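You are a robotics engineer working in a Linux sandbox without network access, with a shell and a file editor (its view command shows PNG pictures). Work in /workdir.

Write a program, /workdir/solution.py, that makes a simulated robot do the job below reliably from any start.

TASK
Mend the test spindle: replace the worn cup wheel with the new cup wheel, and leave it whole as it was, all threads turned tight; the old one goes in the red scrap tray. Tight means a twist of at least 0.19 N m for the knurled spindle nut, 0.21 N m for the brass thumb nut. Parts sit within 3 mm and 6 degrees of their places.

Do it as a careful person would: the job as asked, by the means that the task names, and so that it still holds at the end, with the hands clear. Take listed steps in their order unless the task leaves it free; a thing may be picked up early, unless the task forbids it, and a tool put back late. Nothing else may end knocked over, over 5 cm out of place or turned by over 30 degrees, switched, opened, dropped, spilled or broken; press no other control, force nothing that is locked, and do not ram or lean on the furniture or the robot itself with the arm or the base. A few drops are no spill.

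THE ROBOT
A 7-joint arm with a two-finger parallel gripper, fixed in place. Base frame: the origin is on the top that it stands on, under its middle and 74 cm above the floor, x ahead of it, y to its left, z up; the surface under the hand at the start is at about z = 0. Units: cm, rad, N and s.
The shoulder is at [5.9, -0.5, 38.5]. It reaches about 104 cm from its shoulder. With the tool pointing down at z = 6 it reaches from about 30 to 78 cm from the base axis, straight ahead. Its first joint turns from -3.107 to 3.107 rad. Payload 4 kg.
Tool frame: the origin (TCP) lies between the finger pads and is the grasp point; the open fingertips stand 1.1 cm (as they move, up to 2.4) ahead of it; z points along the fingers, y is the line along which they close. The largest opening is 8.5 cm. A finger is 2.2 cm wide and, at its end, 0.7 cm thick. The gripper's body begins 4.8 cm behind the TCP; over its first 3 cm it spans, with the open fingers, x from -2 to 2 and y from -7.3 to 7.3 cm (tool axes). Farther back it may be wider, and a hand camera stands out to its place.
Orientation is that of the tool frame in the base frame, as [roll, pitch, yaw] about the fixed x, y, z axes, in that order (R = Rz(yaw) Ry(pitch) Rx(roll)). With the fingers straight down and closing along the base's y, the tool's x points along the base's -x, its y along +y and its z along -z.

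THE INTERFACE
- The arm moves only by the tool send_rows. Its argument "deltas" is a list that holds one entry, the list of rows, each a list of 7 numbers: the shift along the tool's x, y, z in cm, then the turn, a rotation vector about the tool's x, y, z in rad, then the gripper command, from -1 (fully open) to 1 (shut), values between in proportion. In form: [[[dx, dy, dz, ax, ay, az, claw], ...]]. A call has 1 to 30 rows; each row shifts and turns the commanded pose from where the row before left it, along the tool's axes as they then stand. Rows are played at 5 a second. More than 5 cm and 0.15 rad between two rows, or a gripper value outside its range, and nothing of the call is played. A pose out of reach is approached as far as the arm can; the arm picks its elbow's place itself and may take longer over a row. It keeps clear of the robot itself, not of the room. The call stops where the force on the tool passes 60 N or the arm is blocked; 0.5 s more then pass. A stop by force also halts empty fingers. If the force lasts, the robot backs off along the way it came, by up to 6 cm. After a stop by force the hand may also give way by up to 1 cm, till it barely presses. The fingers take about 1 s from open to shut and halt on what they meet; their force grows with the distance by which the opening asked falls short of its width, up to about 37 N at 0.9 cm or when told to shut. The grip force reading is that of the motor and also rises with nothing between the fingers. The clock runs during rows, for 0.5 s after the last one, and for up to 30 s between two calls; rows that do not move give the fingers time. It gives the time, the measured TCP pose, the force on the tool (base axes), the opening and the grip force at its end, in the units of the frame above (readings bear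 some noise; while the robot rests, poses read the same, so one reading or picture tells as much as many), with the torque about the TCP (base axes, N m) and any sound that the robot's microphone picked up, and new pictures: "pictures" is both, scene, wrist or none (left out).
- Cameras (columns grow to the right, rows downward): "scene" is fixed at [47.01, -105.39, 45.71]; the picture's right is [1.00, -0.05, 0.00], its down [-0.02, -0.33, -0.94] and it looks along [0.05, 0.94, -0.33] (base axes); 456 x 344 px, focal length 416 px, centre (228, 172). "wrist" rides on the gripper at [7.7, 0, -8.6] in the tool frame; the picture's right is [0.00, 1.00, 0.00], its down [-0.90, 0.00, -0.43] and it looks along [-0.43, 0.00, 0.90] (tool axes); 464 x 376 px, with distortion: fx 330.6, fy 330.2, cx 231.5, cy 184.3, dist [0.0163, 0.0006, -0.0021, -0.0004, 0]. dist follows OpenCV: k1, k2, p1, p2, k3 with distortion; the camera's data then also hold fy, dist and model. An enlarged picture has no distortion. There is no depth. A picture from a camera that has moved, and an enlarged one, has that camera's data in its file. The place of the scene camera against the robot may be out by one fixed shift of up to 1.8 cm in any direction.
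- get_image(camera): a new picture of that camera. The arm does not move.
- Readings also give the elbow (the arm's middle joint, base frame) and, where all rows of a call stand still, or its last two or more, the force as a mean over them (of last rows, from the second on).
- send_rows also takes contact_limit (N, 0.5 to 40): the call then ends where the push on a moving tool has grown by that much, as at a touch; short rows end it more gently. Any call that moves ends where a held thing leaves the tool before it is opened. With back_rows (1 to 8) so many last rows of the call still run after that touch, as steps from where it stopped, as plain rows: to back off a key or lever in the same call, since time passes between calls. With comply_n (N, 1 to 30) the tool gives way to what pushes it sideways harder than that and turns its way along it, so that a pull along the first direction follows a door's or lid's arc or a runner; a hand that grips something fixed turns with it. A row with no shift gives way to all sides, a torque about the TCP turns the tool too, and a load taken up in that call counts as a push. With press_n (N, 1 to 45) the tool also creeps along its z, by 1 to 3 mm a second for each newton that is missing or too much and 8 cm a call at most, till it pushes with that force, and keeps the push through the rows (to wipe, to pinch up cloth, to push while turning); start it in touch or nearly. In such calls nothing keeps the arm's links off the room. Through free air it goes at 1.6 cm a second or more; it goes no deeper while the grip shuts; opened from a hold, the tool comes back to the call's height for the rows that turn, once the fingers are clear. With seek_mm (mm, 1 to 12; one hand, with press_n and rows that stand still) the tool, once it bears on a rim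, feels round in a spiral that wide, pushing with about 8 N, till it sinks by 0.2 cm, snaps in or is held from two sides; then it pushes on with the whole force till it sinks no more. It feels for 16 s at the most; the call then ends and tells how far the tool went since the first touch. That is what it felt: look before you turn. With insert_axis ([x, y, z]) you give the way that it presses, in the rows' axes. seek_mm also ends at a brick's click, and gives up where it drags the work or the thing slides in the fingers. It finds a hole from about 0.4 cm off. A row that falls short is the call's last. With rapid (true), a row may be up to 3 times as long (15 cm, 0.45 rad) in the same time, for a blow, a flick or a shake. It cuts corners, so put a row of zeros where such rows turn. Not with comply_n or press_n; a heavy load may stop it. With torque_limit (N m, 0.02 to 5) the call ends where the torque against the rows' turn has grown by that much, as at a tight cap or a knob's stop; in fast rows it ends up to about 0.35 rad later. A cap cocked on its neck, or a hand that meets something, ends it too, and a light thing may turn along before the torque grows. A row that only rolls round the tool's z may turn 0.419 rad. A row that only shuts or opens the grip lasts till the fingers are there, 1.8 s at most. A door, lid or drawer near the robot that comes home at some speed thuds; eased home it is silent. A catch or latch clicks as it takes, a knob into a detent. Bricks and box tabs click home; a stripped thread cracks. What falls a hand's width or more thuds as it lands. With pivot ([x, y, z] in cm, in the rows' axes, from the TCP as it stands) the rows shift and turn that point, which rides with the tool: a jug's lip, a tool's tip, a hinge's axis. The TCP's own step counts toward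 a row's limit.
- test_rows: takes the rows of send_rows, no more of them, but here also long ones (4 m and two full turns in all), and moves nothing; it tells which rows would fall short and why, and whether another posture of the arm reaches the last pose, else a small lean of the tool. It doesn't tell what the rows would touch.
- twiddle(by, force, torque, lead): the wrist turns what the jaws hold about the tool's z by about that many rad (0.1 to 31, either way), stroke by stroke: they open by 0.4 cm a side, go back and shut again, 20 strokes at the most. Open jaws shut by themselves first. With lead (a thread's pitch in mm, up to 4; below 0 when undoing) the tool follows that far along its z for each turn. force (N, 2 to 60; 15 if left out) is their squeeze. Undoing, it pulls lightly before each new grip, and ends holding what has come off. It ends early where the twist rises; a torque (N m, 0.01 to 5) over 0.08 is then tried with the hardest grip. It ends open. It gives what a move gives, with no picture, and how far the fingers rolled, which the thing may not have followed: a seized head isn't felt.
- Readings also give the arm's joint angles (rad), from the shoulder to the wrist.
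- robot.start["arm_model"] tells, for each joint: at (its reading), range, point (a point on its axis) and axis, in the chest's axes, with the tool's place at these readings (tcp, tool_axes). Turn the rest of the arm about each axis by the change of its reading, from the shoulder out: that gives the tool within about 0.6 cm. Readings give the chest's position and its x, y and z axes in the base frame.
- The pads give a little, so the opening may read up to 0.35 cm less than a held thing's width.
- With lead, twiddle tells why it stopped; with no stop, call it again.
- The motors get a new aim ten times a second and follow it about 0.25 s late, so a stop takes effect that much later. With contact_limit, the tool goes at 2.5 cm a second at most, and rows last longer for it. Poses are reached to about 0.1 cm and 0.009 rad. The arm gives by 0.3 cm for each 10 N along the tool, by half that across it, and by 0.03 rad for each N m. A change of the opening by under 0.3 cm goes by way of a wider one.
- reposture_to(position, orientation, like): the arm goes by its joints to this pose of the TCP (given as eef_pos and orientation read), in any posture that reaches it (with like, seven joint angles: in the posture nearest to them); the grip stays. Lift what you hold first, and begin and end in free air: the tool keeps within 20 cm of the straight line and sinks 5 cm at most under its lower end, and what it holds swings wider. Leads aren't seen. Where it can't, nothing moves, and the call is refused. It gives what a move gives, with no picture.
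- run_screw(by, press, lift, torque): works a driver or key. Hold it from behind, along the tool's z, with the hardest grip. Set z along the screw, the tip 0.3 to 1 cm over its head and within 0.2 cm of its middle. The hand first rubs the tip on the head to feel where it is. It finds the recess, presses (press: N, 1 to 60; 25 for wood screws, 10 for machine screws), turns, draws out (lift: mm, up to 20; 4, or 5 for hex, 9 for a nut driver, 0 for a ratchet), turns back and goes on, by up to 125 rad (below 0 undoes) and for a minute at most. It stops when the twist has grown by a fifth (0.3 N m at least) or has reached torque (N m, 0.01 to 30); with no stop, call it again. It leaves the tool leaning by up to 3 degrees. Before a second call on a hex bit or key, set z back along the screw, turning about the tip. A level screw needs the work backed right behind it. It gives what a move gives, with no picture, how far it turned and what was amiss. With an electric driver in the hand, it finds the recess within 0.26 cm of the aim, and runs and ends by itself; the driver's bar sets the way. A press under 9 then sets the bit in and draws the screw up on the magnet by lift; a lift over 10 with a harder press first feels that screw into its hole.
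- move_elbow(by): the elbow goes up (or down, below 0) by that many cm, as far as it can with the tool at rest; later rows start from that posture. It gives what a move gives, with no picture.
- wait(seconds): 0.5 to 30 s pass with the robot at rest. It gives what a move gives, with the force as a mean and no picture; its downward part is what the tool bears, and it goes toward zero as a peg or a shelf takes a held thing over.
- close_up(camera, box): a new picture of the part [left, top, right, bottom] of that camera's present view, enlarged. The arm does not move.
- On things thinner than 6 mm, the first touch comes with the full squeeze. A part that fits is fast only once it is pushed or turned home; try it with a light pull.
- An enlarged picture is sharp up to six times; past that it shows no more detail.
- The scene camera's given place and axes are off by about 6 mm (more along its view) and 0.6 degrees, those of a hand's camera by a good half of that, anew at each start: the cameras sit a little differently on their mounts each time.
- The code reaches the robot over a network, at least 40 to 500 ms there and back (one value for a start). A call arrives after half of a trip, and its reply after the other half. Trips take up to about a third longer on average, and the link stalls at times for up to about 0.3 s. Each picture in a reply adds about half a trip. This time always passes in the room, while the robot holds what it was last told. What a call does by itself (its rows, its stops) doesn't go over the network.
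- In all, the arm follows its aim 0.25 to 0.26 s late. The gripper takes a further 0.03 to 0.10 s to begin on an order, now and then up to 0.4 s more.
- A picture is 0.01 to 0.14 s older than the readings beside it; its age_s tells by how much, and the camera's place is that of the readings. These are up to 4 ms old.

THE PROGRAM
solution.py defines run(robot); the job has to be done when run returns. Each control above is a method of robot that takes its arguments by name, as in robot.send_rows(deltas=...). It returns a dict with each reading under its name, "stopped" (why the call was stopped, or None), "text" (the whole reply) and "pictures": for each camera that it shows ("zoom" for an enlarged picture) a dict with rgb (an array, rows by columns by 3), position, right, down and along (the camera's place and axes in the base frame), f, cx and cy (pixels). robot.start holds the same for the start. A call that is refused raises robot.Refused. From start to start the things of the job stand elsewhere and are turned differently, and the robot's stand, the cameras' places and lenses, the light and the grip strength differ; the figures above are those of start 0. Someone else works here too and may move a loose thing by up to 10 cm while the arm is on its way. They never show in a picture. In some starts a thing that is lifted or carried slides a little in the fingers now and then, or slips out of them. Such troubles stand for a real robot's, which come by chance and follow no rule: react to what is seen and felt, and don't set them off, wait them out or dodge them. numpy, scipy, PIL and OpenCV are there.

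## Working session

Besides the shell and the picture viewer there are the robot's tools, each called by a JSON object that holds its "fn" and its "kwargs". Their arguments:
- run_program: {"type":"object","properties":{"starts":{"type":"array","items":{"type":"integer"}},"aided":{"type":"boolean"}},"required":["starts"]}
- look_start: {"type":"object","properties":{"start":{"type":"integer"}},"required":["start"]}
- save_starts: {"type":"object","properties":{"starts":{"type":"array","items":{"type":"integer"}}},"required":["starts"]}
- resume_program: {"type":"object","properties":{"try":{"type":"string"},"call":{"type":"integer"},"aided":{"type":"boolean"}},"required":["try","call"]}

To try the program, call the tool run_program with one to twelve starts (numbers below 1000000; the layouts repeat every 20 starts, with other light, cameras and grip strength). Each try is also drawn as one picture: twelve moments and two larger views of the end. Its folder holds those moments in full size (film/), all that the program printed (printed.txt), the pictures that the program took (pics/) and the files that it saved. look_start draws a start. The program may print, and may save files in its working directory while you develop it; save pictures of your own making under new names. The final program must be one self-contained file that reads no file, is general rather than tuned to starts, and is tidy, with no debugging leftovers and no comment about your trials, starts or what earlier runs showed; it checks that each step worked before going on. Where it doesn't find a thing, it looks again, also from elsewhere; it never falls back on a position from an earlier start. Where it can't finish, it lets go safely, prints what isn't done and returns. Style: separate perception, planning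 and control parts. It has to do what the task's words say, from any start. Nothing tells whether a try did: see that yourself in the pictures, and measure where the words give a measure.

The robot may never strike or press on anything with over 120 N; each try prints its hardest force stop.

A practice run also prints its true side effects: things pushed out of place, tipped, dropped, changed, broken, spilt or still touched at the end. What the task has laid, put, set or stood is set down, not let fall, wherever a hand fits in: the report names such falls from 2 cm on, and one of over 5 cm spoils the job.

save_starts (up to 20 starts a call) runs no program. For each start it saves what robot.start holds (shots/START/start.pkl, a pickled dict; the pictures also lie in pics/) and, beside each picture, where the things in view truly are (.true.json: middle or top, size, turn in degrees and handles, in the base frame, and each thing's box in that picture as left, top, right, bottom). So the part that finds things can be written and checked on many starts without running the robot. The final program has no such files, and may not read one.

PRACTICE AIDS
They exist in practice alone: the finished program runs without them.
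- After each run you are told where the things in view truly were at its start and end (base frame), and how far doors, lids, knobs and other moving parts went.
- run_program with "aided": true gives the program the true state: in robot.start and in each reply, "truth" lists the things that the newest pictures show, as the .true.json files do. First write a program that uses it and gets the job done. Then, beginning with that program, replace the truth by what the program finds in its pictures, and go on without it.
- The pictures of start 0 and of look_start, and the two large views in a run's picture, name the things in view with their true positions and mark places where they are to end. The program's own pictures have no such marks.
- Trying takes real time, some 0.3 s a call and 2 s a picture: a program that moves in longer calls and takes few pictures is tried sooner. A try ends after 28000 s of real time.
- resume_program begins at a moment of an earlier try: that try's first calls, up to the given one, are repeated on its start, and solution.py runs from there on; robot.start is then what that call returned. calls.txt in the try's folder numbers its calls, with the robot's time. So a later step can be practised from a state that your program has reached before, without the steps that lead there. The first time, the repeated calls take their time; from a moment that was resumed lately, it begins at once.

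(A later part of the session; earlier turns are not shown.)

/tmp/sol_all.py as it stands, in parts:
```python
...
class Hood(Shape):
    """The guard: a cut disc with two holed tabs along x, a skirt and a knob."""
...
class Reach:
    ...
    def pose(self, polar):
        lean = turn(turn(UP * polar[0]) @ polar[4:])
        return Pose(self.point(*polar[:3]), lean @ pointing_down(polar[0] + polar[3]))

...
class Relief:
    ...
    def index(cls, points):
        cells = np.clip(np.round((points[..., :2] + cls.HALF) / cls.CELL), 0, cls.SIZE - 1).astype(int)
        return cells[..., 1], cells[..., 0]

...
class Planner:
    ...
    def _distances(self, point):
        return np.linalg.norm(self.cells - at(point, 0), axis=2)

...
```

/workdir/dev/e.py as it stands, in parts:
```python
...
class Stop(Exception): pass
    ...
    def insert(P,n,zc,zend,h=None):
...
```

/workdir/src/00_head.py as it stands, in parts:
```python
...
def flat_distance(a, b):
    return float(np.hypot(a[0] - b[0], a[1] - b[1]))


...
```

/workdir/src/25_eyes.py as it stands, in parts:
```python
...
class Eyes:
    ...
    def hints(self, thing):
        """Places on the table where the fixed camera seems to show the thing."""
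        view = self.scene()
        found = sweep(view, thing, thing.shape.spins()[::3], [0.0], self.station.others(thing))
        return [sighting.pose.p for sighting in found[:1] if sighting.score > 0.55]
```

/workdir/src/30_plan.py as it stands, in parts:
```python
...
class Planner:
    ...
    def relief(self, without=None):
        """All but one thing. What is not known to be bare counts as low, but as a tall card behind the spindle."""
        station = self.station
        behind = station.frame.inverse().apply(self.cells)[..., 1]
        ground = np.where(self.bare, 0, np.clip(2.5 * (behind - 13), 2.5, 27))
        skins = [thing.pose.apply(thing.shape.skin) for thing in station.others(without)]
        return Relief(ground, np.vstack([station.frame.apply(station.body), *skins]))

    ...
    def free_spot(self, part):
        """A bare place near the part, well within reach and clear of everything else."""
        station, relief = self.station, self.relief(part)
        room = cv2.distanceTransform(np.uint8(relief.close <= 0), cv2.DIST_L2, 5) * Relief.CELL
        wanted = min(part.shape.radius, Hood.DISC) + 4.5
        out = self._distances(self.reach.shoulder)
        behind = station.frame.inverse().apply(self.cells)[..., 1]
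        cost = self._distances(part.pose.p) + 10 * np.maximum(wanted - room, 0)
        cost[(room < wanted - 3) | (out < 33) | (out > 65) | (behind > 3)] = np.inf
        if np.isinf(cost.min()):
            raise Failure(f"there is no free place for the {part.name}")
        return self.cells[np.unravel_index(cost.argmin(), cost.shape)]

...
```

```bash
    def set_gap(self, gap):
        claw = float(np.clip(1 - 2 * gap / self.OPEN, -1, 1))
        if claw != self.claw:
            self.claw = claw
            self.play([], still=2)

    def reposture(self, pose, like):
        self._read(self.robot.reposture_to(position=pose.p.tolist(), like=like,
                                           orientation=Rotation.from_matrix(pose.rot).as_euler("xyz").tolist()))
        self.aim = self.tool if self.stopped else pose

E
cat > src/50_hand.py <<'E'

class Hand:
    """Skills: finding, taking, carrying, setting down, fitting and screwing parts."""

    STROKE = 4.2
    OVERLOOK = 36.0

    def __init__(self, robot):
        self.station, self.arm, self.reach = Station(), Arm(robot), Reach(robot.start)
        self.eyes, self.planner = Eyes(robot, self.arm, self.station), Planner(self.station, self.reach)
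        self.part = self.held = None

    # ---- moving about

    def travel(self, pose):
        """Go up, across and down to a pose in free air."""
        arm = self.arm
        route = self.planner.route(arm.aim, pose, arm.gap, self.part, self.held)
        try:
            arm.move(route[0], *route)
            if np.linalg.norm(route[-1].p - pose.p) > 0.05:
                arm.move(pose, contact_limit=15)
        finally:
            self.mind_grip()

    def overlook(self, point, z=OVERLOOK, roll=0.0):
        """Hold the empty hand high over a point, with the elbow up."""
        pose = self.reach.overlook(point, z, roll)
        self.travel(pose)
        self.arm.set_gap(Arm.OPEN)
        if abs(self.arm.joints[2]) > 0.5 and z >= self.OVERLOOK:
            self.arm.reposture(pose, self.reach.posture(pose))

    def back_off(self, distance):
        self.arm.follow([self.reach.drawn_in(self.arm.aim * Pose([0, 0, -distance]))], stride=1.5)

    # ---- finding

    def search(self, thing):
        """Look for a thing where it was, where the fixed camera shows it, and then all around."""
        def viewpoints():
            if thing.pose:
                yield thing.middle
            yield from self.eyes.hints(thing)
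            centre, radius = (thing.middle, 20) if thing.pose else (self.station.frame.p, 30)
            yield from ring(radius, 0, 6, centre)[0]

        for point in viewpoints():
            self.overlook(point)
            view = self.eyes.look()
            self.planner.note_table(view)
            if self.eyes.spot(thing, view):
                self.planner.note_under(thing)
                return
        raise Failure(f"the {thing.name} is nowhere to be seen")

    # ---- holding

    def mind_grip(self):
        """Follow the held part with the tool, and notice if it is gone."""
        part = self.part
        if part:
            part.pose = self.arm.tool * self.held
            if self.arm.gap < part.pinch.width - 0.6:
                self.part = None
                raise Setback(f"the {part.name} slipped out of the fingers")

    def check_grip(self):
        """See how the part lies in the fingers now."""
        self.mind_grip()
        if not self.eyes.confirm(self.part, leeway=(0.15, 0.15, 0.25, 0.02, 0.04, 0.05)):
            raise Setback(f"the {self.part.name} does not lie in the fingers as it should")
        self.held = self.arm.tool.inverse() * self.part.pose

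    def close_on(self, part):
        self.arm.set_gap(0)
        if abs(self.arm.gap - part.pinch.width) > 0.45:
            self.arm.set_gap(part.opening)
            raise Setback(f"the fingers did not shut on the {part.name}")

    def take_hold(self, part):
        self.part, self.held = part, self.arm.tool.inverse() * part.pose
        self.check_grip()

    def let_go(self):
        self.mind_grip()
        part, self.part = self.part, None
        self.arm.set_gap(part.opening)

    def reach_for(self, part, choose):
        """Bring the open fingers round the part; choose gives the grip from the part's newest pose."""
        arm = self.arm
        for _ in range(4):
            grip, before = choose(), part.pose
            self.travel(self.reach.drawn_in(grip * Pose([0, 0, -4.5])))
            arm.set_gap(part.opening)
            if not self.eyes.confirm(part):
                self.search(part)
                continue
            shift = part.middle - before.apply(part.shape.middle)
            if np.linalg.norm(shift) > 0.5:
                continue
            if not self.station.on_pin(part):
                grip = part.pose * before.inverse() * grip
            arm.move(grip * Pose([0, 0, -3.0]))
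            if arm.probe(3.0 * grip.axis, 6, stride=0.5) and np.linalg.norm(arm.tool.p - grip.p) > 0.4:
                raise Setback(f"the fingers met something on their way to the {part.name}")
            return
        raise Setback(f"the {part.name} is not where it was seen")

    def pick(self, part, suits):
        """Take the part, from its pin or wherever it lies; suits tells which holds will do for what follows."""
        def choose():
            grips = self.planner.grips(part)
            if not grips:
                raise Failure(f"the {part.name} is out of reach")
            return next((grip for grip in grips[:60] if suits(grip.inverse() * part.pose)), grips[0])

        if part.thread and self.station.on_pin(part):
            self.unscrew(part)
        else:
            self.reach_for(part, choose)
            self.close_on(part)
            self.take_hold(part)
        rise = part.pin_top + 0.6 - part.pose.p[2] if self.station.on_pin(part) else 1.0
        caught = self.arm.probe(UP * rise, 20, stride=0.45)
        self.mind_grip()
        if caught:
            raise Setback(f"the {part.name} caught as it was lifted")

    # ---- putting

    def set_down(self, tool):
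        """Lower the held part until it stands, let go of it, and see where it is."""
        part = self.part
        self.travel(tool.shifted(UP * 2.0))
        touched = self.arm.probe(-UP * 2.8, 2.5)
        self.mind_grip()
        if not touched:
            raise Setback(f"nothing bore the {part.name} where it was to stand")
        self.let_go()
        self.back_off(5.0)
        if not self.eyes.confirm(part):
            self.search(part)

    def park(self):
        """Stand the held part on a free place of the table."""
        part = self.part
        rot, spot = part.pose.levelled().rot, self.planner.free_spot(part)
        goals = [Pose(spot, turn(UP * spin) @ rot) for spin in (0, 0.5, -0.5, 1, -1)]
        placings = self.planner.placings(part, self.held, goals)
        if not placings:
            raise Failure(f"the {part.name} cannot be set down")
        self.set_down(placings[0])

    def slip_on(self, part):
        """Lower the held part over its pin, to its seat or to the start of its thread."""
        arm = self.arm
        goal = self.station.seat(part).shifted(UP * (part.thread.length if part.thread else 0))
        above = UP * (part.pin_top + 0.5 - goal.p[2])
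        tool = self.planner.placings(part, self.held, [goal])[0]
        goal = tool * self.held
        self.travel(tool.shifted(above + UP))
        for _ in range(3):
            self.check_grip()
            arm.move((goal * self.held.inverse()).shifted(above))
            arm.move((goal * self.held.inverse()).shifted(above - 0.15 * UP))
            free = arm.force
            for _ in range(6):
                self.mind_grip()
                arm.probe(UP * (goal.p[2] - 0.4 - part.pose.p[2]), 4)
                push = at(arm.rest() - free, 0)
                self.check_grip()
                if part.pose.p[2] < goal.p[2] + 0.25:
                    return
                if np.linalg.norm(push) > 0.7:
                    arm.follow([arm.aim.shifted(0.06 * push / np.linalg.norm(push) + 0.1 * UP)])
                else:
                    arm.seek()
            arm.probe(UP * max(part.pin_top + 1.0 - part.pose.p[2], 0.5), 20, stride=0.45)
        raise Setback(f"the {part.name} would not go over its pin")

    # ---- screwing

    def stroke_start(self, nut, way, z):
        """The tool pose on the nut's axis from which the wrist can turn a whole stroke that way."""
        heading = self.arm.tool.heading - self.arm.joints[6] + way * self.STROKE / 2
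        return Pose(at(self.station.seat(nut).p, z + nut.pinch.height + Planner.PAD), pointing_down(heading))

    def regrip(self, nut, way, z):
        """Open, wind the wrist back for a stroke that way, and shut on the nut, whose foot is at height z."""
        arm = self.arm
        arm.set_gap(nut.opening)
        arm.roll(arm.joints[6] - way * self.STROKE / 2, stride=0.4, still=0)
        start = self.stroke_start(nut, way, z)
        arm.move(Pose(start.p, pointing_down(arm.aim.heading)))
        self.close_on(nut)

    def unscrew(self, nut):
        """Turn the nut back until a light pull lifts it."""
        arm, seat, thread = self.arm, self.station.seat(nut), nut.thread
        grip_height = nut.pinch.height + Planner.PAD
        self.reach_for(nut, lambda: Pose(at(seat.p, nut.pose.p[2] + grip_height),
                                         pointing_down(self.reach.bearing(seat.p))))
        z, lead = max(nut.pose.p[2], seat.p[2]), thread.pitch * self.STROKE / (2 * np.pi)
        for _ in range(16):
            self.regrip(nut, -1, z)
            arm.roll(-self.STROKE, -lead)
            z = min(z + lead, seat.p[2] + thread.length)
            if z > seat.p[2] + thread.length - thread.pitch and not arm.probe(0.6 * UP, 6, stride=0.1):
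                nut.pose = Pose(arm.tool.p - UP * grip_height)
                self.take_hold(nut)
                return
        raise Setback(f"the {nut.name} did not come off")

    def screw_on(self, nut):
        """Run the nut down its thread and turn it tight."""
        arm, seat, thread = self.arm, self.station.seat(nut), nut.thread
        z, lead = seat.p[2] + thread.length, thread.pitch * self.STROKE / (2 * np.pi)
        for stroke in range(16):
            self.regrip(nut, 1, z)
            if stroke < 2:
                arm.follow([arm.aim.shifted(-0.06 * UP)], still=0)
            if not arm.roll(self.STROKE, lead, stride=0.3, torque_limit=0.12) and self.tighten(thread.twist):
                arm.set_gap(nut.opening)
                nut.pose = seat
                return
            z = max(z - lead, seat.p[2] + lead)
        arm.set_gap(nut.opening)
        raise Setback(f"the {nut.name} did not come tight")

    def tighten(self, twist):
        """Turn on in small steps until the nut resists with well over this twist."""
        felt = [0.0]
        while len(felt) < 40 and self.arm.joints[6] > -2.8:
            self.arm.roll(0.025)
            felt.append(self.arm.twist)
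            if np.mean(felt[-2:]) > twist + 0.1:
                return True
            if len(felt) > 10 and max(felt[-6:]) < 0.08:
                break
        return False

E
cat > src/60_job.py <<'E'

# =============================================================================
# The job
# =============================================================================

class Job:
    """The steps of the repair; each checks its own result and is tried anew after a setback."""

    TRIES = 8

    def __init__(self, robot):
        self.hand = Hand(robot)
        self.station, self.eyes, self.planner = self.hand.station, self.hand.eyes, self.hand.planner

    def steps(self):
        station = self.station
        stack = [station.brass, station.hood, station.knurled, station.flange]
        return [("find the spindle", self.find_spindle),
                ("find the scrap tray", partial(self.hand.search, station.tray)),
                ("find the new cup wheel", partial(self.hand.search, station.new)),
                *[(f"take off the {part.name}", partial(self.take_off, part)) for part in stack],
                ("lay the worn cup wheel in the scrap tray", self.scrap),
                *[(f"fit the {part.name}", partial(self.fit, part)) for part in [station.new, *reversed(stack)]],
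                ("check the spindle and clear the hand", self.finish)]

    def attempt(self, step):
        for _ in range(self.TRIES):
            try:
                return step()
            except Setback as setback:
                print(f"Trying again: {setback}.")
                self.free_hand()
        raise Failure("it went amiss too often")

    def free_hand(self):
        """Set down whatever is held, and draw the fingers back."""
        hand = self.hand
        if hand.part and not self.station.on_pin(hand.part):
            with suppress(Setback, Failure):
                hand.park()
        if hand.part:
            hand.arm.probe(-UP * (hand.part.shape.lowest(hand.part.pose) + 1), 3, stride=0.3)
            with suppress(Setback):
                hand.let_go()
        hand.back_off(5.0)

    def find_spindle(self):
        """Find the spindle, then measure it and the hand camera against each other from several sides."""
        hand, eyes, station, reach = self.hand, self.eyes, self.station, self.hand.reach
        scene = eyes.scene()
        self.planner.note_table(scene)
        patches = sorted(scene.patches("yellow", 11.5), key=lambda patch: -patch[0])
        hints = [middle for area, middle in patches if area > 15 and 25 < reach.distance(middle) < 75]
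        eyes.marks.clear()
        for point in [*hints, *(reach.point(bearing, 52, 0) for bearing in (0, -0.5, 0.5, -1, 1))]:
            pose = reach.overlook(point, Hand.OVERLOOK)
            hand.arm.reposture(pose, reach.posture(pose))
            eyes.balance(self.planner.cells[::3, ::3][self.planner.bare[::3, ::3]])
            if eyes.spot_spindle():
                break
        else:
            raise Failure("the spindle is nowhere to be seen")
        sights = [(station.hood, 1.5, 24, 1.7), (station.hood, 1.5, 27, 0), (station.hood, 1.0, 24, -1.7),
                  (station.brass, 0.5, 19, -1.6), (station.brass, 0.5, 21, 0), (station.brass, 0.5, 19, 1.6)]
        seen = 0
        for part, leeway, z, roll in sights:
            station.hood.pose = station.seat(station.hood)
            hand.overlook(station.seat(part).p, z, roll)
            seen += eyes.calibrate(part, leeway)
        if seen < len(sights) - 1:
            raise Setback("the spindle could not be measured")
        for part in (station.brass, station.hood, station.knurled, station.flange, station.worn):
            part.pose = station.seat(part)
        hand.overlook(station.frame.apply([0, -12, 0]))
        self.planner.note_table(eyes.look())

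    def take_off(self, part):
        self.hand.pick(part, lambda held: True)
        self.hand.park()

    def scrap(self):
        hand, station, planner = self.hand, self.station, self.planner
        worn, tray = station.worn, station.tray
        hand.pick(worn, lambda held: planner.placings(worn, held, planner.tray_goals()))
        hand.travel(hand.reach.overlook(tray.middle, 26))
        if not self.eyes.confirm(tray, 3.0, Eyes.LEVEL) and not self.eyes.spot(tray, self.eyes.look()):
            hand.park()
            hand.search(tray)
            raise Setback("the scrap tray was not where it had been seen")
        hand.check_grip()
        placings = planner.placings(worn, hand.held, planner.tray_goals())
        if not placings:
            raise Setback("the scrap tray is out of reach with this grip")
        hand.set_down(placings[0])
        if not station.in_tray(worn):
            raise Setback("the worn cup wheel does not lie in the tray")

    def fit(self, part):
        hand, station = self.hand, self.station

        def suits(held):
            return held.tilt > np.pi - 0.15 and self.planner.placings(part, held, [station.seat(part)])

        hand.pick(part, suits)
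        if not suits(hand.held):
            raise Setback(f"the {part.name} needs a squarer grip")
        hand.slip_on(part)
        hand.let_go()
        if part.thread:
            hand.screw_on(part)
        hand.back_off(5.0)
        if not (self.eyes.confirm(part) and station.seated(part)):
            raise Setback(f"the {part.name} is not on its seat")

    def finish(self):
        station = self.station
        self.hand.overlook(station.frame.p, 26)
        for part in (station.hood, station.brass):
            if not (self.eyes.confirm(part) and station.seated(part)):
                raise Failure(f"the {part.name} does not seem to be on its seat")
        self.hand.overlook(station.frame.p)


def run(robot):
    job = Job(robot)
    steps = job.steps()
    for done, (_, step) in enumerate(steps):
        try:
            trace("step", steps[done][0])
            job.attempt(step)
        except (Failure, robot.Refused) as reason:
            with suppress(Failure, robot.Refused):
                job.free_hand()
            print(f"Stopped: {reason}. Not done: {'; '.join(name for name, _ in steps[done:])}.")
            return
    print("Done: the new cup wheel is fitted, both nuts are tight, and the worn wheel lies in the scrap tray.")
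E
python - <<'E'
s=open('/workdir/src/00_head.py').read()
s=s.replace("from collections import namedtuple\n","from collections import namedtuple\nfrom contextlib import suppress\nfrom functools import partial\n").replace("from scipy import ndimage\n","")
s=s.replace("radius, height, skin = 0.0, 0.0, None","radius, height, skin = 0.0, 0.0, None\n    repeat = 0.0  # the turn about its axis after which it looks the same")
s=s.replace('''    def hides(self''','''    def spins(self, within=np.pi):
        """Turns about its axis, by up to this angle, that give it different looks."""
        count = round(min(within, self.repeat / 2) / 0.07)
        return [turn(UP * 0.07 * k) for k in range(-count, count + 1)]

    def hides(self''')
open('/workdir/src/00_head.py','w').write(s)
s=open('/workdir/src/10_shapes.py').read()
s=s.replace("radius, height = 9.6, 10.3","radius, height, repeat = 9.6, 10.3, 2 * np.pi").replace("radius, height = 8.5, 3.0","radius, height, repeat = 8.5, 3.0, np.pi / 2")
open('/workdir/src/10_shapes.py','w').write(s)
E
cat > dev/tail.py <<'E'


def trace(kind, *what):
    import sys, time
    np.set_printoptions(suppress=True, precision=2, linewidth=200)
    f = sys._getframe(1); names = []
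    while f and len(names) < 6:
        names.append(f.f_code.co_name); f = f.f_back
    where = "<".join(n for n in names if n not in ("_read", "play", "follow", "attempt", "run", "<module>"))[:44]
    if kind == "reply":
        r = what[0]
        known = ('clock', 'eef_pos', 'orientation', 'force', 'moment', 'finger_gap', 'grip_force', 'joint angles', 'elbow', 'chest', 'joints allow', 'mean force')
        ex = [l[:200] for l in r['text'].split('\n') if not l.startswith(known)]
        print(r['clock'], where, r['eef_pos'], r['orientation'], 'F', r.get('mean force', r['force']), 'M', r['moment'][2], 'gap', r['finger_gap'], 'q', r['joint angles'][2], r['joint angles'][6], *ex)
    elif isinstance(what[-1], Sighting):
        s = what[-1]
        print('  #', kind, where, *what[:-1], round(s.score, 2), s.pose.p, 'tilt', round(np.degrees(s.pose.tilt), 1), 'head', round(np.degrees(s.pose.heading), 1))
    else:
        print('##', kind, *what)
E
cat > dev/build.py <<'E'
import sys,glob,re
src=''.join(open(f).read() for f in sorted(glob.glob('/workdir/src/*.py')))
if 'final' in sys.argv: src=re.sub(r'(?m)^ *trace\(.*\n','',src)
else:
    src+=open('/workdir/dev/tail.py').read()
    for f in sys.argv[1:]: src+=open(f).read()
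    src+='\n\n_run = run\n\n\ndef run(robot):\n    try:\n        _run(robot)\n    except Exception:\n        import traceback\n        print(traceback.format_exc())\n    print(" " * 3000)\n'
open('/workdir/solution.py','w').write(src); compile(src,'s','exec'); print(len(src.split('\n')),'lines')
E
sed -i "s|    open('/tmp/sol_all.py'|    src+=open('/workdir/dev/tail.py').read()\n    open('/tmp/sol_all.py'|" dev/data.py
python dev/build.py
cat > dev/t9.py <<'E'
import sys,pickle,time; sys.path.insert(0,'dev')
from data import *; load(globals())
from types import SimpleNamespace as NS
trace=lambda *a:None
ims=[]
for s in range(20):
    t0=time.time()
    st=pickle.load(open(f'shots/{s}/start.pkl','rb')); T=truth0(s); o=at(T['worn cup wheel']['centre'],0); S=Pose(o,turn([0,0,np.radians(T['wheel hood']['yaw'])]))
    h=Hand(NS(start=st,get_image=lambda camera:st)); n=h.station; n.frame=S; pl=h.planner; pl.note_table(h.eyes.scene())
    for p in (n.brass,n.hood,n.knurled,n.flange,n.worn): p.pose=n.seat(p)
    out=[]
    for th,P in ((n.tray,T['scrap']['top']),(n.new,T['new cup wheel']['centre'])):
        f=sweep(h.eyes.scene(),th,th.shape.spins()[::3],[0.],n.others(th)); out.append([(round(g.score,2),round(flat_distance(g.pose.p,P))) for g in f[:2]]); th.pose=Pose(at(P,0),S.rot); pl.note_under(th)
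    t1=time.time()
    for p in (n.brass,n.hood,n.knurled,n.flange):
        g=pl.grips(p)[0]; p.pose=Pose(pl.free_spot(p),p.pose.rot); out.append((round(h.reach.polar(g)[3],1).item(),S.inverse().apply(p.pose.p)[:2].round().tolist()))
    g=pl.grips(n.worn)[0]; q=pl.placings(n.worn,g.inverse()*n.worn.pose,pl.tray_goals())[0]; out.append((S.inverse().apply(g.p).round(1).tolist(),n.tray.pose.inverse().apply(q.p).round(1).tolist()))
    g=pl.grips(n.new); out.append(h.reach.polar(g[0])[1:6].round(1).tolist() if g else None)
    print(s,*out,round(t1-t0,1),round(time.time()-t1,1))
    r=pl.relief().close; L=lattice(np.arange(-60,60,.4),np.arange(45,-40,-.4),[0]); im=r[Relief.index(S.apply(L))].reshape(-1,300); ims.append(cv2.applyColorMap(np.uint8(np.sqrt(im/27)*255),cv2.COLORMAP_VIRIDIS)[...,::-1])
sheet(ims,5)
E
python dev/t9.py
```

```text
1403 lines
0 [(0.83, 3), (0.73, 1)] [(0.63, 29), (0.62, 59)] (-0.4, [19.0, -7.0]) (1.1, [0.0, -19.0]) (0.3, [10.0, -27.0]) (1.1, [13.0, -13.0]) ([-3.8, 2.2, 10.1], [-5.2, -1.4, 4.5]) [28.9, 4.1, 1.2, 0.0, 0.0] 0.4 0.4
1 [(0.94, 6), (0.82, 8)] [(0.89, 3), (0.89, 3)] (0.3, [8.0, -14.0]) (-1.1, [-4.0, -19.0]) (0.2, [-19.0, -8.0]) (-0.0, [9.0, -27.0]) ([-3.1, -3.1, 10.1], [-2.2, 3.8, 4.5]) [68.4, 4.1, 1.1, 0.0, 0.0] 0.4 0.4
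2 [(0.92, 2), (0.77, 3)] [(0.96, 2), (0.96, 2)] (-0.4, [8.0, -14.0]) (1.0, [-4.0, -19.0]) (-0.3, [17.0, -13.0]) (-0.0, [13.0, -22.0]) ([3.1, -3.1, 10.1], [-1.1, -4.2, 4.5]) [71.6, 4.1, 1.4, 0.0, 0.0] 0.4 0.4
3 [(0.79, 8), (0.79, 6)] [(0.89, 2), (0.89, 2)] (0.3, [8.0, -14.0]) (-1.1, [-4.0, -19.0]) (0.2, [-18.0, -12.0]) (-0.0, [9.0, -27.0]) ([-3.1, -3.1, 10.1], [-2.2, 3.8, 4.5]) [70.6, 4.1, 1.0, 0.0, 0.0] 0.4 0.4
4 [(0.92, 0), (0.67, 2)] [(0.94, 1), (0.94, 1)] (-0.4, [19.0, -2.0]) (1.0, [0.0, -19.0]) (-0.3, [19.0, -11.0]) (-0.0, [11.0, -28.0]) ([3.1, -3.1, 10.1], [-1.1, -4.2, 4.5]) [69.6, 4.1, 0.1, 0.0, 0.0] 0.4 0.4
5 [(0.88, 3), (0.84, 3)] [(0.93, 2), (0.93, 2)] (0.3, [8.0, -14.0]) (-1.1, [-4.0, -19.0]) (0.2, [14.0, -20.0]) (-0.1, [8.0, -27.0]) ([-3.1, -3.1, 10.1], [-2.2, 3.8, 4.5]) [71.5, 4.1, 1.2, 0.0, 0.0] 0.4 0.4
6 [(0.87, 6), (0.81, 7)] [(0.92, 3), (0.91, 2)] (0.3, [8.0, -14.0]) (-1.1, [-4.0, -19.0]) (0.2, [-19.0, -4.0]) (-0.0, [-20.0, -14.0]) ([-3.1, -3.1, 10.1], [-2.2, 3.8, 4.5]) [73.9, 4.2, 0.5, 0.1, -0.2] 0.3 0.4
7 [(0.95, 3), (0.47, 14)] [(0.9, 1), (0.73, 107)] (-0.4, [21.0, -5.0]) (1.0, [0.0, -19.0]) (-0.3, [16.0, -14.0]) (-0.0, [16.0, -25.0]) ([3.1, -3.1, 10.1], [-1.1, -4.2, 4.5]) [67.0, 4.1, 0.9, 0.0, 0.0] 0.4 0.4
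8 [(0.96, 2), (0.94, 1)] [(0.94, 3), (0.94, 2)] (0.0, [19.0, -9.0]) (1.0, [6.0, -20.0]) (0.2, [19.0, 1.0]) (-0.1, [3.0, -30.0]) ([-3.1, 3.1, 10.1], [-2.2, 3.8, 4.5]) [29.7, 4.1, 0.6, 0.0, 0.0] 0.4 0.4
9 [(0.92, 3), (0.91, 3)] [(0.92, 2), (0.71, 133)] (0.3, [8.0, -14.0]) (-1.1, [-4.0, -19.0]) (0.2, [21.0, 2.0]) (-0.0, [-16.0, -13.0]) ([-3.1, -3.1, 10.1], [-2.2, 3.8, 4.5]) [66.7, 4.1, 0.2, 0.0, 0.0] 0.4 0.4
10 [(0.92, 0), (0.79, 2)] [(0.93, 1), (0.93, 1)] (0.3, [8.0, -14.0]) (-1.1, [-4.0, -19.0]) (0.2, [-17.0, -12.0]) (-0.1, [14.0, -21.0]) ([-3.1, -3.1, 10.1], [-2.2, 3.8, 4.5]) [73.8, 4.2, 0.6, 0.1, -0.2] 0.4 0.4
11 [(0.92, 3), (0.91, 3)] [(0.91, 2), (0.91, 2)] (-0.3, [8.0, -14.0]) (1.1, [-3.0, -19.0]) (-0.2, [17.0, -13.0]) (0.1, [13.0, -22.0]) ([3.1, -3.1, 10.1], [-2.2, -3.8, 4.5]) [77.0, 4.2, -0.0, -0.0, -0.4] 0.4 0.4
12 [(0.94, 0), (0.8, 2)] [(0.82, 1), (0.79, 2)] (-0.2, [18.0, -10.0]) (1.0, [0.0, -19.0]) (-0.3, [10.0, -28.0]) (-0.0, [12.0, -13.0]) ([3.1, -3.1, 10.1], [-4.0, -3.4, 4.5]) [32.7, 4.1, -1.4, 0.0, 0.0] 0.4 0.4
13 [(0.92, 2), (0.89, 2)] [(0.91, 2), (0.91, 2)] (0.3, [8.0, -14.0]) (-1.1, [-4.0, -19.0]) (0.2, [-20.0, -2.0]) (-0.0, [-18.0, -12.0]) ([-3.1, -3.1, 10.1], [-2.2, 3.8, 4.5]) [81.9, 4.2, -0.1, -0.1, -0.6] 0.4 0.4
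14 [(0.93, 3), (0.77, 4)] [(0.93, 2), (0.93, 2)] (0.2, [8.0, -14.0]) (-1.0, [-4.0, -19.0]) (0.3, [17.0, -13.0]) (0.0, [-15.0, -12.0]) ([3.1, 3.1, 10.1], [-4.7, 2.5, 4.5]) [34.5, 4.1, 1.0, 0.0, 0.0] 0.3 0.4
15 [(0.93, 3), (0.93, 3)] [(0.94, 2), (0.94, 2)] (-0.4, [8.0, -14.0]) (1.0, [-3.0, -19.0]) (-0.3, [17.0, -14.0]) (-0.0, [13.0, -23.0]) ([3.1, -3.1, 10.1], [-1.1, -4.2, 4.5]) [68.4, 4.1, 0.7, 0.0, 0.0] 0.4 0.4
16 [(0.78, 1), (0.66, 5)] [(0.92, 1), (0.76, 79)] (0.3, [8.0, -14.0]) (-1.1, [-4.0, -19.0]) (0.2, [-19.0, -1.0]) (-0.0, [-16.0, -13.0]) ([-3.1, -3.1, 10.1], [-2.2, 3.8, 4.5]) [70.2, 4.1, 1.2, 0.0, 0.0] 0.3 0.4
17 [(0.96, 3), (0.94, 2)] [(0.74, 147), (0.74, 28)] (0.0, [19.0, 0.0]) (1.0, [5.0, -19.0]) (0.2, [20.0, -8.0]) (-0.1, [15.0, -28.0]) ([-3.1, 3.1, 10.1], [-2.2, 3.8, 4.5]) [32.9, 4.1, 1.1, 0.0, 0.0] 0.4 0.4
18 [(0.95, 2), (0.87, 1)] [(0.96, 5), (0.96, 5)] (-0.4, [19.0, 0.0]) (1.1, [0.0, -19.0]) (0.3, [19.0, -9.0]) (1.1, [14.0, -26.0]) ([-3.8, 2.2, 10.1], [-5.2, -1.4, 4.5]) [29.1, 4.1, -0.9, 0.0, 0.0] 0.4 0.4
19 [(0.8, 6), (0.65, 14)] [(0.93, 2), (0.92, 2)] (0.3, [8.0, -14.0]) (-1.1, [-4.0, -19.0]) (0.2, [-19.0, -8.0]) (-0.0, [6.0, -28.0]) ([-3.1, -3.1, 10.1], [-2.2, 3.8, 4.5]) [69.0, 4.1, 0.9, 0.0, 0.0] 0.3 0.4
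```

View /workdir/dev/a.png

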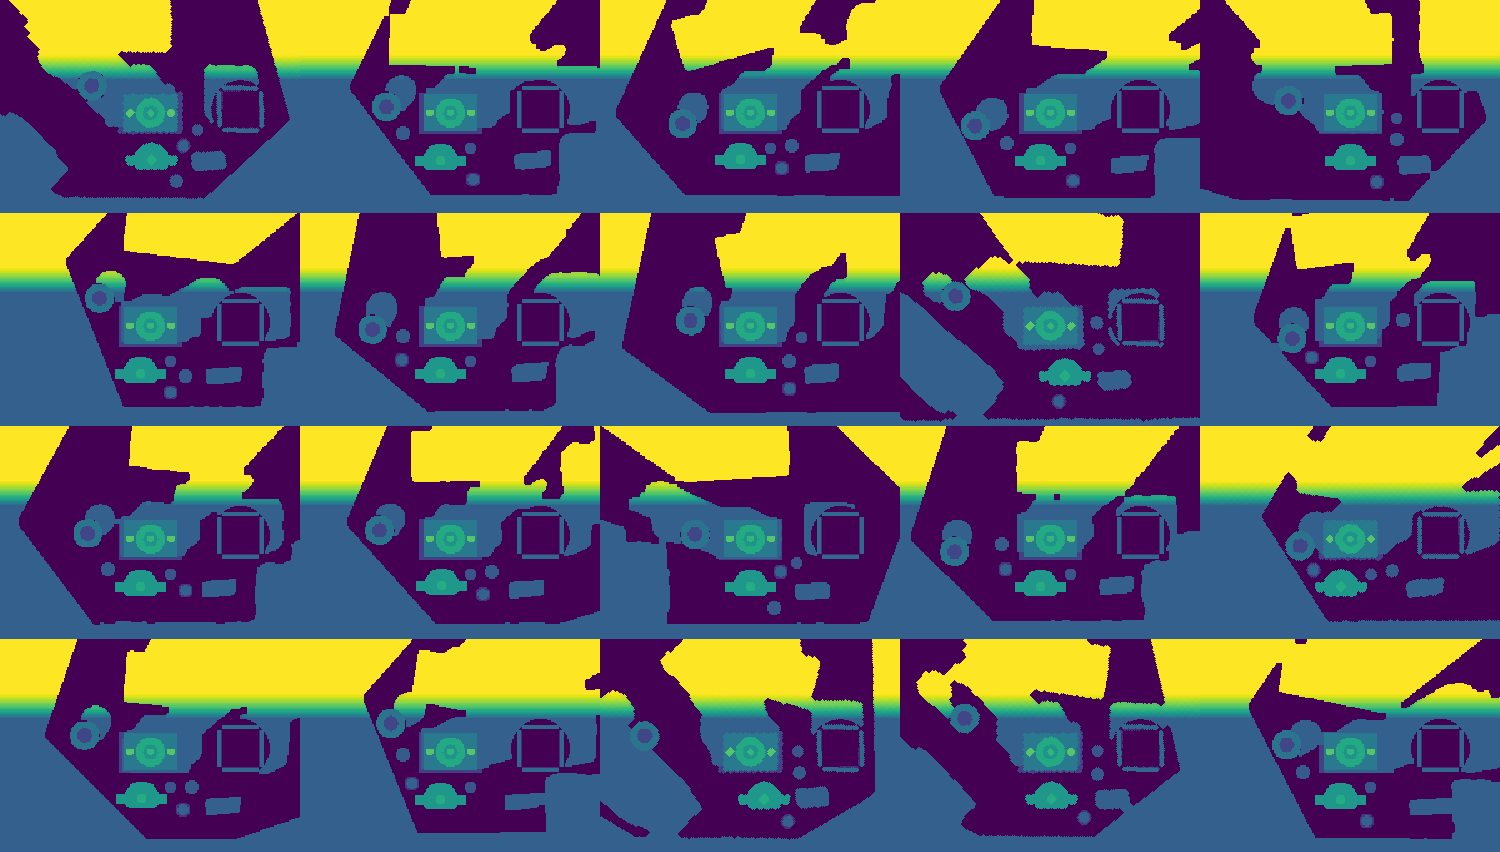

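```bash
cd /workdir && cat > dev/ed.py <<'E'
import glob
def sub(a,b,n=1):
    hits=[f for f in sorted(glob.glob('/workdir/src/*.py')) if a in open(f).read()]
    total=sum(open(f).read().count(a) for f in hits)
    assert total==n or (n==0 and total), (total,a[:80])
    for f in hits:
        s=open(f).read(); open(f,'w').write(s.replace(a,b))
def between(a,b,new):
    hits=[f for f in sorted(glob.glob('/workdir/src/*.py')) if a in open(f).read()]; assert len(hits)==1,(hits,a)
    s=open(hits[0]).read(); assert s.count(a)==1,a; i=s.index(a); j=s.index(b,i+1) if b else len(s); open(hits[0],'w').write(s[:i]+new+s[j:])
E
python - <<'E'
import sys; sys.path.insert(0,'/workdir/dev'); from ed import *
sub("""        return [sighting.pose.p for sighting in found[:1] if sighting.score > 0.55]""","""        return [pose.p for score, pose in found if score > 0.75 and flat_distance(pose.p, self.station.frame.p) < 60][:1]""")
sub("wanted = min(part.shape.radius, Hood.DISC) + 4.5","wanted = np.clip(part.shape.radius, 3.0, Hood.DISC) + 4.5")
sub("""        skins = [thing""","""        ground[self._distances(self.reach.shoulder) < 16] = 14
        skins = [thing""")
E
python dev/build.py; wc -l src/*
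```

```text
1404 lines
  207 src/00_head.py
   73 src/10_shapes.py
   72 src/15_parts.py
  222 src/20_view.py
  127 src/25_eyes.py
  196 src/30_plan.py
   96 src/40_arm.py
  243 src/50_hand.py
  136 src/60_job.py
 1372 total
```

{"fn": "run_program", "kwargs": {"starts": [20,21,33]}}

```text
start 20: the program ran to its end; ended at 998 s after 421 calls; force stops 0; side effects: none; picture: runs/013_start20/film.png
truly, at the start (base frame, cm): new cup wheel middle [37.1, 10.9, 2.0], turned -85.0 degrees; wheel flange middle [46.0, -13.4, 8.5], turned -45.0 degrees; wheel hood middle [47.1, -12.3, 10.5], turned -45.0 degrees; brass thumb nut middle [51.8, -19.2, 13.9], turned -45.0 degrees; worn cup wheel middle [46.0, -13.4, 8.0], turned -45.0 degrees; scrap top [72.5, -37.8, 0.4], turned -45.0 degrees
truly, at the end (base frame, cm): new cup wheel middle [46.0, -13.3, 8.0], turned 156.0 degrees; wheel flange middle [46.1, -13.3, 8.5], turned -104.0 degrees; wheel hood middle [47.1, -12.4, 10.5], turned -45.0 degrees; brass thumb nut middle [51.8, -19.2, 13.9], turned 138.0 degrees; worn cup wheel middle [71.7, -37.3, 2.4], turned 60.0 degrees; scrap top [72.5, -37.8, 0.4], turned -45.0 degrees; spindle leaflet middle [60.5, 15.7, 13.3], turned -45.0 degrees

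start 21: the program ran to its end; ended at 970 s after 449 calls; force stops 0; side effects: none; picture: runs/013_start21/film.png
truly, at the start (base frame, cm): new cup wheel middle [73.6, -25.6, 2.0], turned 79.0 degrees; wheel flange middle [48.0, -23.1, 8.5], turned 180.0 degrees; wheel hood middle [48.0, -24.6, 10.5], turned -180.0 degrees; knurled spindle nut middle [48.0, -23.1, 10.9], turned 180.0 degrees; brass thumb nut middle [39.8, -23.1, 13.9], turned 180.0 degrees; worn cup wheel middle [48.0, -23.1, 8.0], turned 180.0 degrees; scrap top [12.0, -24.6, 0.4], turned 180.0 degrees; spindle leaflet middle [53.5, -49.3, 13.3], turned 176.0 degrees
truly, at the end (base frame, cm): new cup wheel middle [47.9, -23.1, 8.0], turned 138.0 degrees; wheel flange middle [48.0, -23.2, 8.5], turned -166.0 degrees; wheel hood middle [47.9, -24.6, 10.5], turned -180.0 degrees; knurled spindle nut middle [48.0, -23.1, 10.9], turned 21.0 degrees; brass thumb nut middle [39.8, -23.1, 13.9], turned -22.0 degrees; worn cup wheel middle [11.9, -24.9, 2.4], turned -150.0 degrees; scrap top [12.0, -24.6, 0.4], turned -180.0 degrees; spindle leaflet middle [53.5, -49.3, 13.3], turned 176.0 degrees

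start 33: the program ran to its end; ended at 860 s after 425 calls; force stops 0; side effects: none; picture: runs/013_start33/film.png
truly, at the start (base frame, cm): new cup wheel middle [86.4, -18.1, 2.0], turned -45.0 degrees; wheel flange middle [48.0, -23.1, 8.5], turned 180.0 degrees; wheel hood middle [48.0, -24.6, 10.5], turned -180.0 degrees; knurled spindle nut middle [48.0, -23.1, 10.9], turned 180.0 degrees; brass thumb nut middle [39.8, -23.1, 13.9], turned 180.0 degrees; worn cup wheel middle [48.0, -23.1, 8.0], turned 180.0 degrees; scrap top [12.0, -24.6, 0.4], turned 180.0 degrees
truly, at the end (base frame, cm): new cup wheel middle [48.0, -23.0, 8.0], turned -86.0 degrees; wheel flange middle [47.9, -23.2, 8.5], turned -168.0 degrees; wheel hood middle [48.0, -24.5, 10.5], turned 180.0 degrees; knurled spindle nut middle [48.0, -23.1, 10.9], turned 22.0 degrees; brass thumb nut middle [39.8, -23.1, 13.9], turned -4.0 degrees; worn cup wheel middle [11.8, -24.3, 2.4], turned 58.0 degrees; spindle leaflet middle [39.3, -49.2, 13.3], turned -180.0 degrees
```

```bash
cd /workdir; grep -E "Trying|Stopped|Done|Error|heard" runs/013_*/printed.txt | cut -c1-250; grep -E "^ *#" runs/013_start21/printed.txt | cut -c1-150; grep -c . runs/013_*/printed.txt
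```

```text
runs/013_start20/printed.txt:Done: the new cup wheel is fitted, both nuts are tight, and the worn wheel lies in the scrap tray.
runs/013_start21/printed.txt:Trying again: the new cup wheel needs a squarer grip.
runs/013_start21/printed.txt:Done: the new cup wheel is fitted, both nuts are tight, and the worn wheel lies in the scrap tray.
runs/013_start33/printed.txt:Trying again: the new cup wheel needs a squarer grip.
runs/013_start33/printed.txt:Done: the new cup wheel is fitted, both nuts are tight, and the worn wheel lies in the scrap tray.
## step find the spindle
## step find the scrap tray
  # spot spot<search scrap tray 0.98 [ 12.05 -24.69   0.  ] tilt 0.0 head 0.0
  # confirm confirm<spot<search scrap tray 0.93 [ 11.95 -24.85   0.  ] tilt 0.0 head 0.0
## step find the new cup wheel
  # spot spot<search new cup wheel 0.93 [ 73.61 -25.72   0.  ] tilt 0.0 head 0.0
  # confirm confirm<spot<search new cup wheel 0.93 [ 73.47 -25.72   0.  ] tilt 0.0 head 0.0
## step take off the brass thumb nut
  # confirm confirm<reach_for<unscrew<pick<take_off brass thumb nut 0.97 [ 39.75 -23.15  12.97] tilt 0.7 head -179.9
  # confirm confirm<check_grip<take_hold<unscrew<pick<ta brass thumb nut 0.91 [ 39.83 -23.24  14.34] tilt 0.4 head 0.0
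  # confirm confirm<set_down<park<take_off brass thumb nut 0.91 [39.99 -7.62  0.04] tilt 0.3 head -150.1
## step take off the wheel hood
  # confirm confirm<reach_for<pick<take_off wheel hood 0.93 [ 47.99 -22.71   5.36] tilt 3.2 head 180.0
  # confirm confirm<check_grip<take_hold<pick<take_off wheel hood 0.83 [ 48.   -22.74   5.36] tilt 3.1 head -180.0
  # confirm confirm<set_down<park<take_off wheel hood 0.93 [52.   -4.02 -0.01] tilt 0.1 head 179.8
## step take off the knurled spindle nut
  # confirm confirm<reach_for<unscrew<pick<take_off knurled spindle nut 0.91 [ 47.99 -23.16   9.87] tilt 0.4 head -179.9
  # confirm confirm<check_grip<take_hold<unscrew<pick<ta knurled spindle nut 0.89 [ 48.11 -23.15  11.39] tilt 0.3 head -0.0
  # confirm confirm<set_down<park<take_off knurled spindle nut 0.9 [ 68.08 -13.5    0.04] tilt 0.8 head -149.9
## step take off the wheel flange
  # confirm confirm<reach_for<pick<take_off wheel flange 0.84 [ 48.   -23.16   7.25] tilt 0.2 head -179.9
  # confirm confirm<check_grip<take_hold<pick<take_off wheel flange 0.82 [ 48.01 -23.19   7.31] tilt 0.2 head -179.9
  # confirm confirm<set_down<park<take_off wheel flange 0.96 [ 28.47 -24.54   0.01] tilt 0.4 head 134.9
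## step lay the worn cup wheel in the scrap tray
  # confirm confirm<reach_for<pick<scrap worn cup wheel 0.88 [ 47.97 -23.12   5.98] tilt 0.5 head -179.9
  # confirm confirm<check_grip<take_hold<pick<scrap worn cup wheel 0.77 [ 47.98 -23.18   6.04] tilt 0.2 head -179.9
  # confirm confirm<scrap scrap tray 0.62 [ 11.95 -24.8   -0.  ] tilt 0.0 head 0.1
  # confirm confirm<check_grip<scrap worn cup wheel 0.85 [ 18.08 -32.14  21.83] tilt 0.4 head 133.6
  # confirm confirm<set_down<scrap worn cup wheel 0.89 [ 11.89 -24.96   0.39] tilt 0.5 head -150.0
## step fit the new cup wheel
  # confirm confirm<reach_for<pick<fit new cup wheel 0.05 [ 73.41 -26.81  -0.08] tilt 3.8 head 0.0
  # spot spot<search<reach_for<pick<fit new cup wheel 0.93 [ 75.8  -30.62   0.  ] tilt 0.0 head 0.0
  # confirm confirm<spot<search<reach_for<pick<fit new cup wheel 0.92 [ 75.69 -30.62   0.  ] tilt 0.0 head 0.0
  # confirm confirm<reach_for<pick<fit new cup wheel 0.89 [ 75.74 -30.49  -0.03] tilt 1.0 head -0.3
  # confirm confirm<check_grip<take_hold<pick<fit new cup wheel 0.85 [ 75.67 -30.49  -0.09] tilt 0.5 head -0.1
  # confirm confirm<set_down<park<free_hand new cup wheel 0.49 [70.6  -2.39  1.68] tilt 1.1 head 59.5
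  # spot spot<search<set_down<park<free_hand new cup wheel 0.94 [70.64 -2.53  0.  ] tilt 0.0 head 0.0
  # confirm confirm<spot<search<set_down<park<free_hand new cup wheel 0.95 [70.58 -2.49 -0.  ] tilt 0.0 head 0.0
  # confirm confirm<reach_for<pick<fit new cup wheel 0.88 [70.65 -2.45  0.07] tilt 0.6 head 0.0
  # confirm confirm<check_grip<take_hold<pick<fit new cup wheel 0.73 [70.49 -2.4   0.05] tilt 0.4 head 0.0
  # confirm confirm<check_grip<slip_on<fit new cup wheel 0.79 [ 47.9  -23.17  13.22] tilt 0.2 head 0.0
  # confirm confirm<check_grip<slip_on<fit new cup wheel 0.73 [ 47.92 -23.12   6.09] tilt 0.4 head 0.1
  # confirm confirm<fit new cup wheel 0.88 [ 47.92 -23.11   6.07] tilt 0.5 head 0.1
## step fit the wheel flange
  # confirm confirm<reach_for<pick<fit wheel flange 0.96 [ 28.48 -24.56   0.02] tilt 0.6 head 134.9
  # confirm confirm<check_grip<take_hold<pick<fit wheel flange 0.83 [ 28.47 -24.6    0.06] tilt 0.4 head 134.9
  # confirm confirm<check_grip<slip_on<fit wheel flange 0.84 [ 47.98 -23.06  13.12] tilt 0.1 head -165.0
  # confirm confirm<check_grip<slip_on<fit wheel flange 0.85 [ 48.08 -23.18  10.35] tilt 0.4 head -164.9
  # confirm confirm<check_grip<slip_on<fit wheel flange 0.77 [ 47.99 -23.21   7.28] tilt 0.2 head -165.0
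  # confirm confirm<fit wheel flange 0.8 [ 47.99 -23.25   7.34] tilt 0.5 head -165.0
## step fit the knurled spindle nut
  # confirm confirm<reach_for<pick<fit knurled spindle nut 0.91 [ 68.08 -13.49   0.03] tilt 0.7 head -149.9
  # confirm confirm<check_grip<take_hold<pick<fit knurled spindle nut 0.8 [ 68.1  -13.51   0.01] tilt 0.2 head -149.9
  # confirm confirm<check_grip<slip_on<fit knurled spindle nut 0.88 [ 47.98 -23.06  13.08] tilt 0.0 head -164.9
  # confirm confirm<check_grip<slip_on<fit knurled spindle nut 0.89 [ 48.   -23.13  10.89] tilt 0.3 head -164.9
  # confirm confirm<fit knurled spindle nut 0.89 [ 48.02 -23.09   9.74] tilt 0.5 head -179.9
## step fit the wheel hood
  # confirm confirm<reach_for<pick<fit wheel hood 0.92 [51.96 -3.99 -0.06] tilt 0.2 head 179.8
  # confirm confirm<check_grip<take_hold<pick<fit wheel hood 0.82 [51.88 -4.06  0.  ] tilt 0.5 head 179.9
  # confirm confirm<check_grip<slip_on<fit wheel hood 0.85 [ 47.91 -23.06   8.89] tilt 0.2 head 180.0
  # confirm confirm<check_grip<slip_on<fit wheel hood 0.82 [ 48.06 -23.06   6.6 ] tilt 0.3 head -179.7
  # confirm confirm<check_grip<slip_on<fit wheel hood 0.83 [ 47.94 -23.11   5.35] tilt 0.8 head -179.9
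  # confirm confirm<fit wheel hood 0.93 [ 47.9  -22.75   5.36] tilt 3.2 head -179.8
## step fit the brass thumb nut
  # confirm confirm<reach_for<pick<fit brass thumb nut 0.93 [40.   -7.6   0.01] tilt 0.5 head -150.1
  # confirm confirm<check_grip<take_hold<pick<fit brass thumb nut 0.89 [39.95 -7.65 -0.03] tilt 0.3 head -150.1
  # confirm confirm<check_grip<slip_on<fit brass thumb nut 0.96 [ 39.81 -23.18  15.86] tilt 1.1 head 179.8
  # confirm confirm<check_grip<slip_on<fit brass thumb nut 0.96 [ 39.78 -23.12  13.75] tilt 0.3 head -179.8
  # confirm confirm<fit brass thumb nut 0.92 [ 39.85 -23.11  13.07] tilt 1.5 head -179.9
## step check the spindle and clear the hand
  # confirm confirm<finish wheel hood 0.93 [ 47.88 -23.19   5.24] tilt 0.3 head -179.8
  # confirm confirm<finish brass thumb nut 0.95 [ 39.7  -23.16  12.98] tilt 0.1 head -179.9
runs/013_start20/printed.txt:426
runs/013_start21/printed.txt:455
runs/013_start33/printed.txt:431
```

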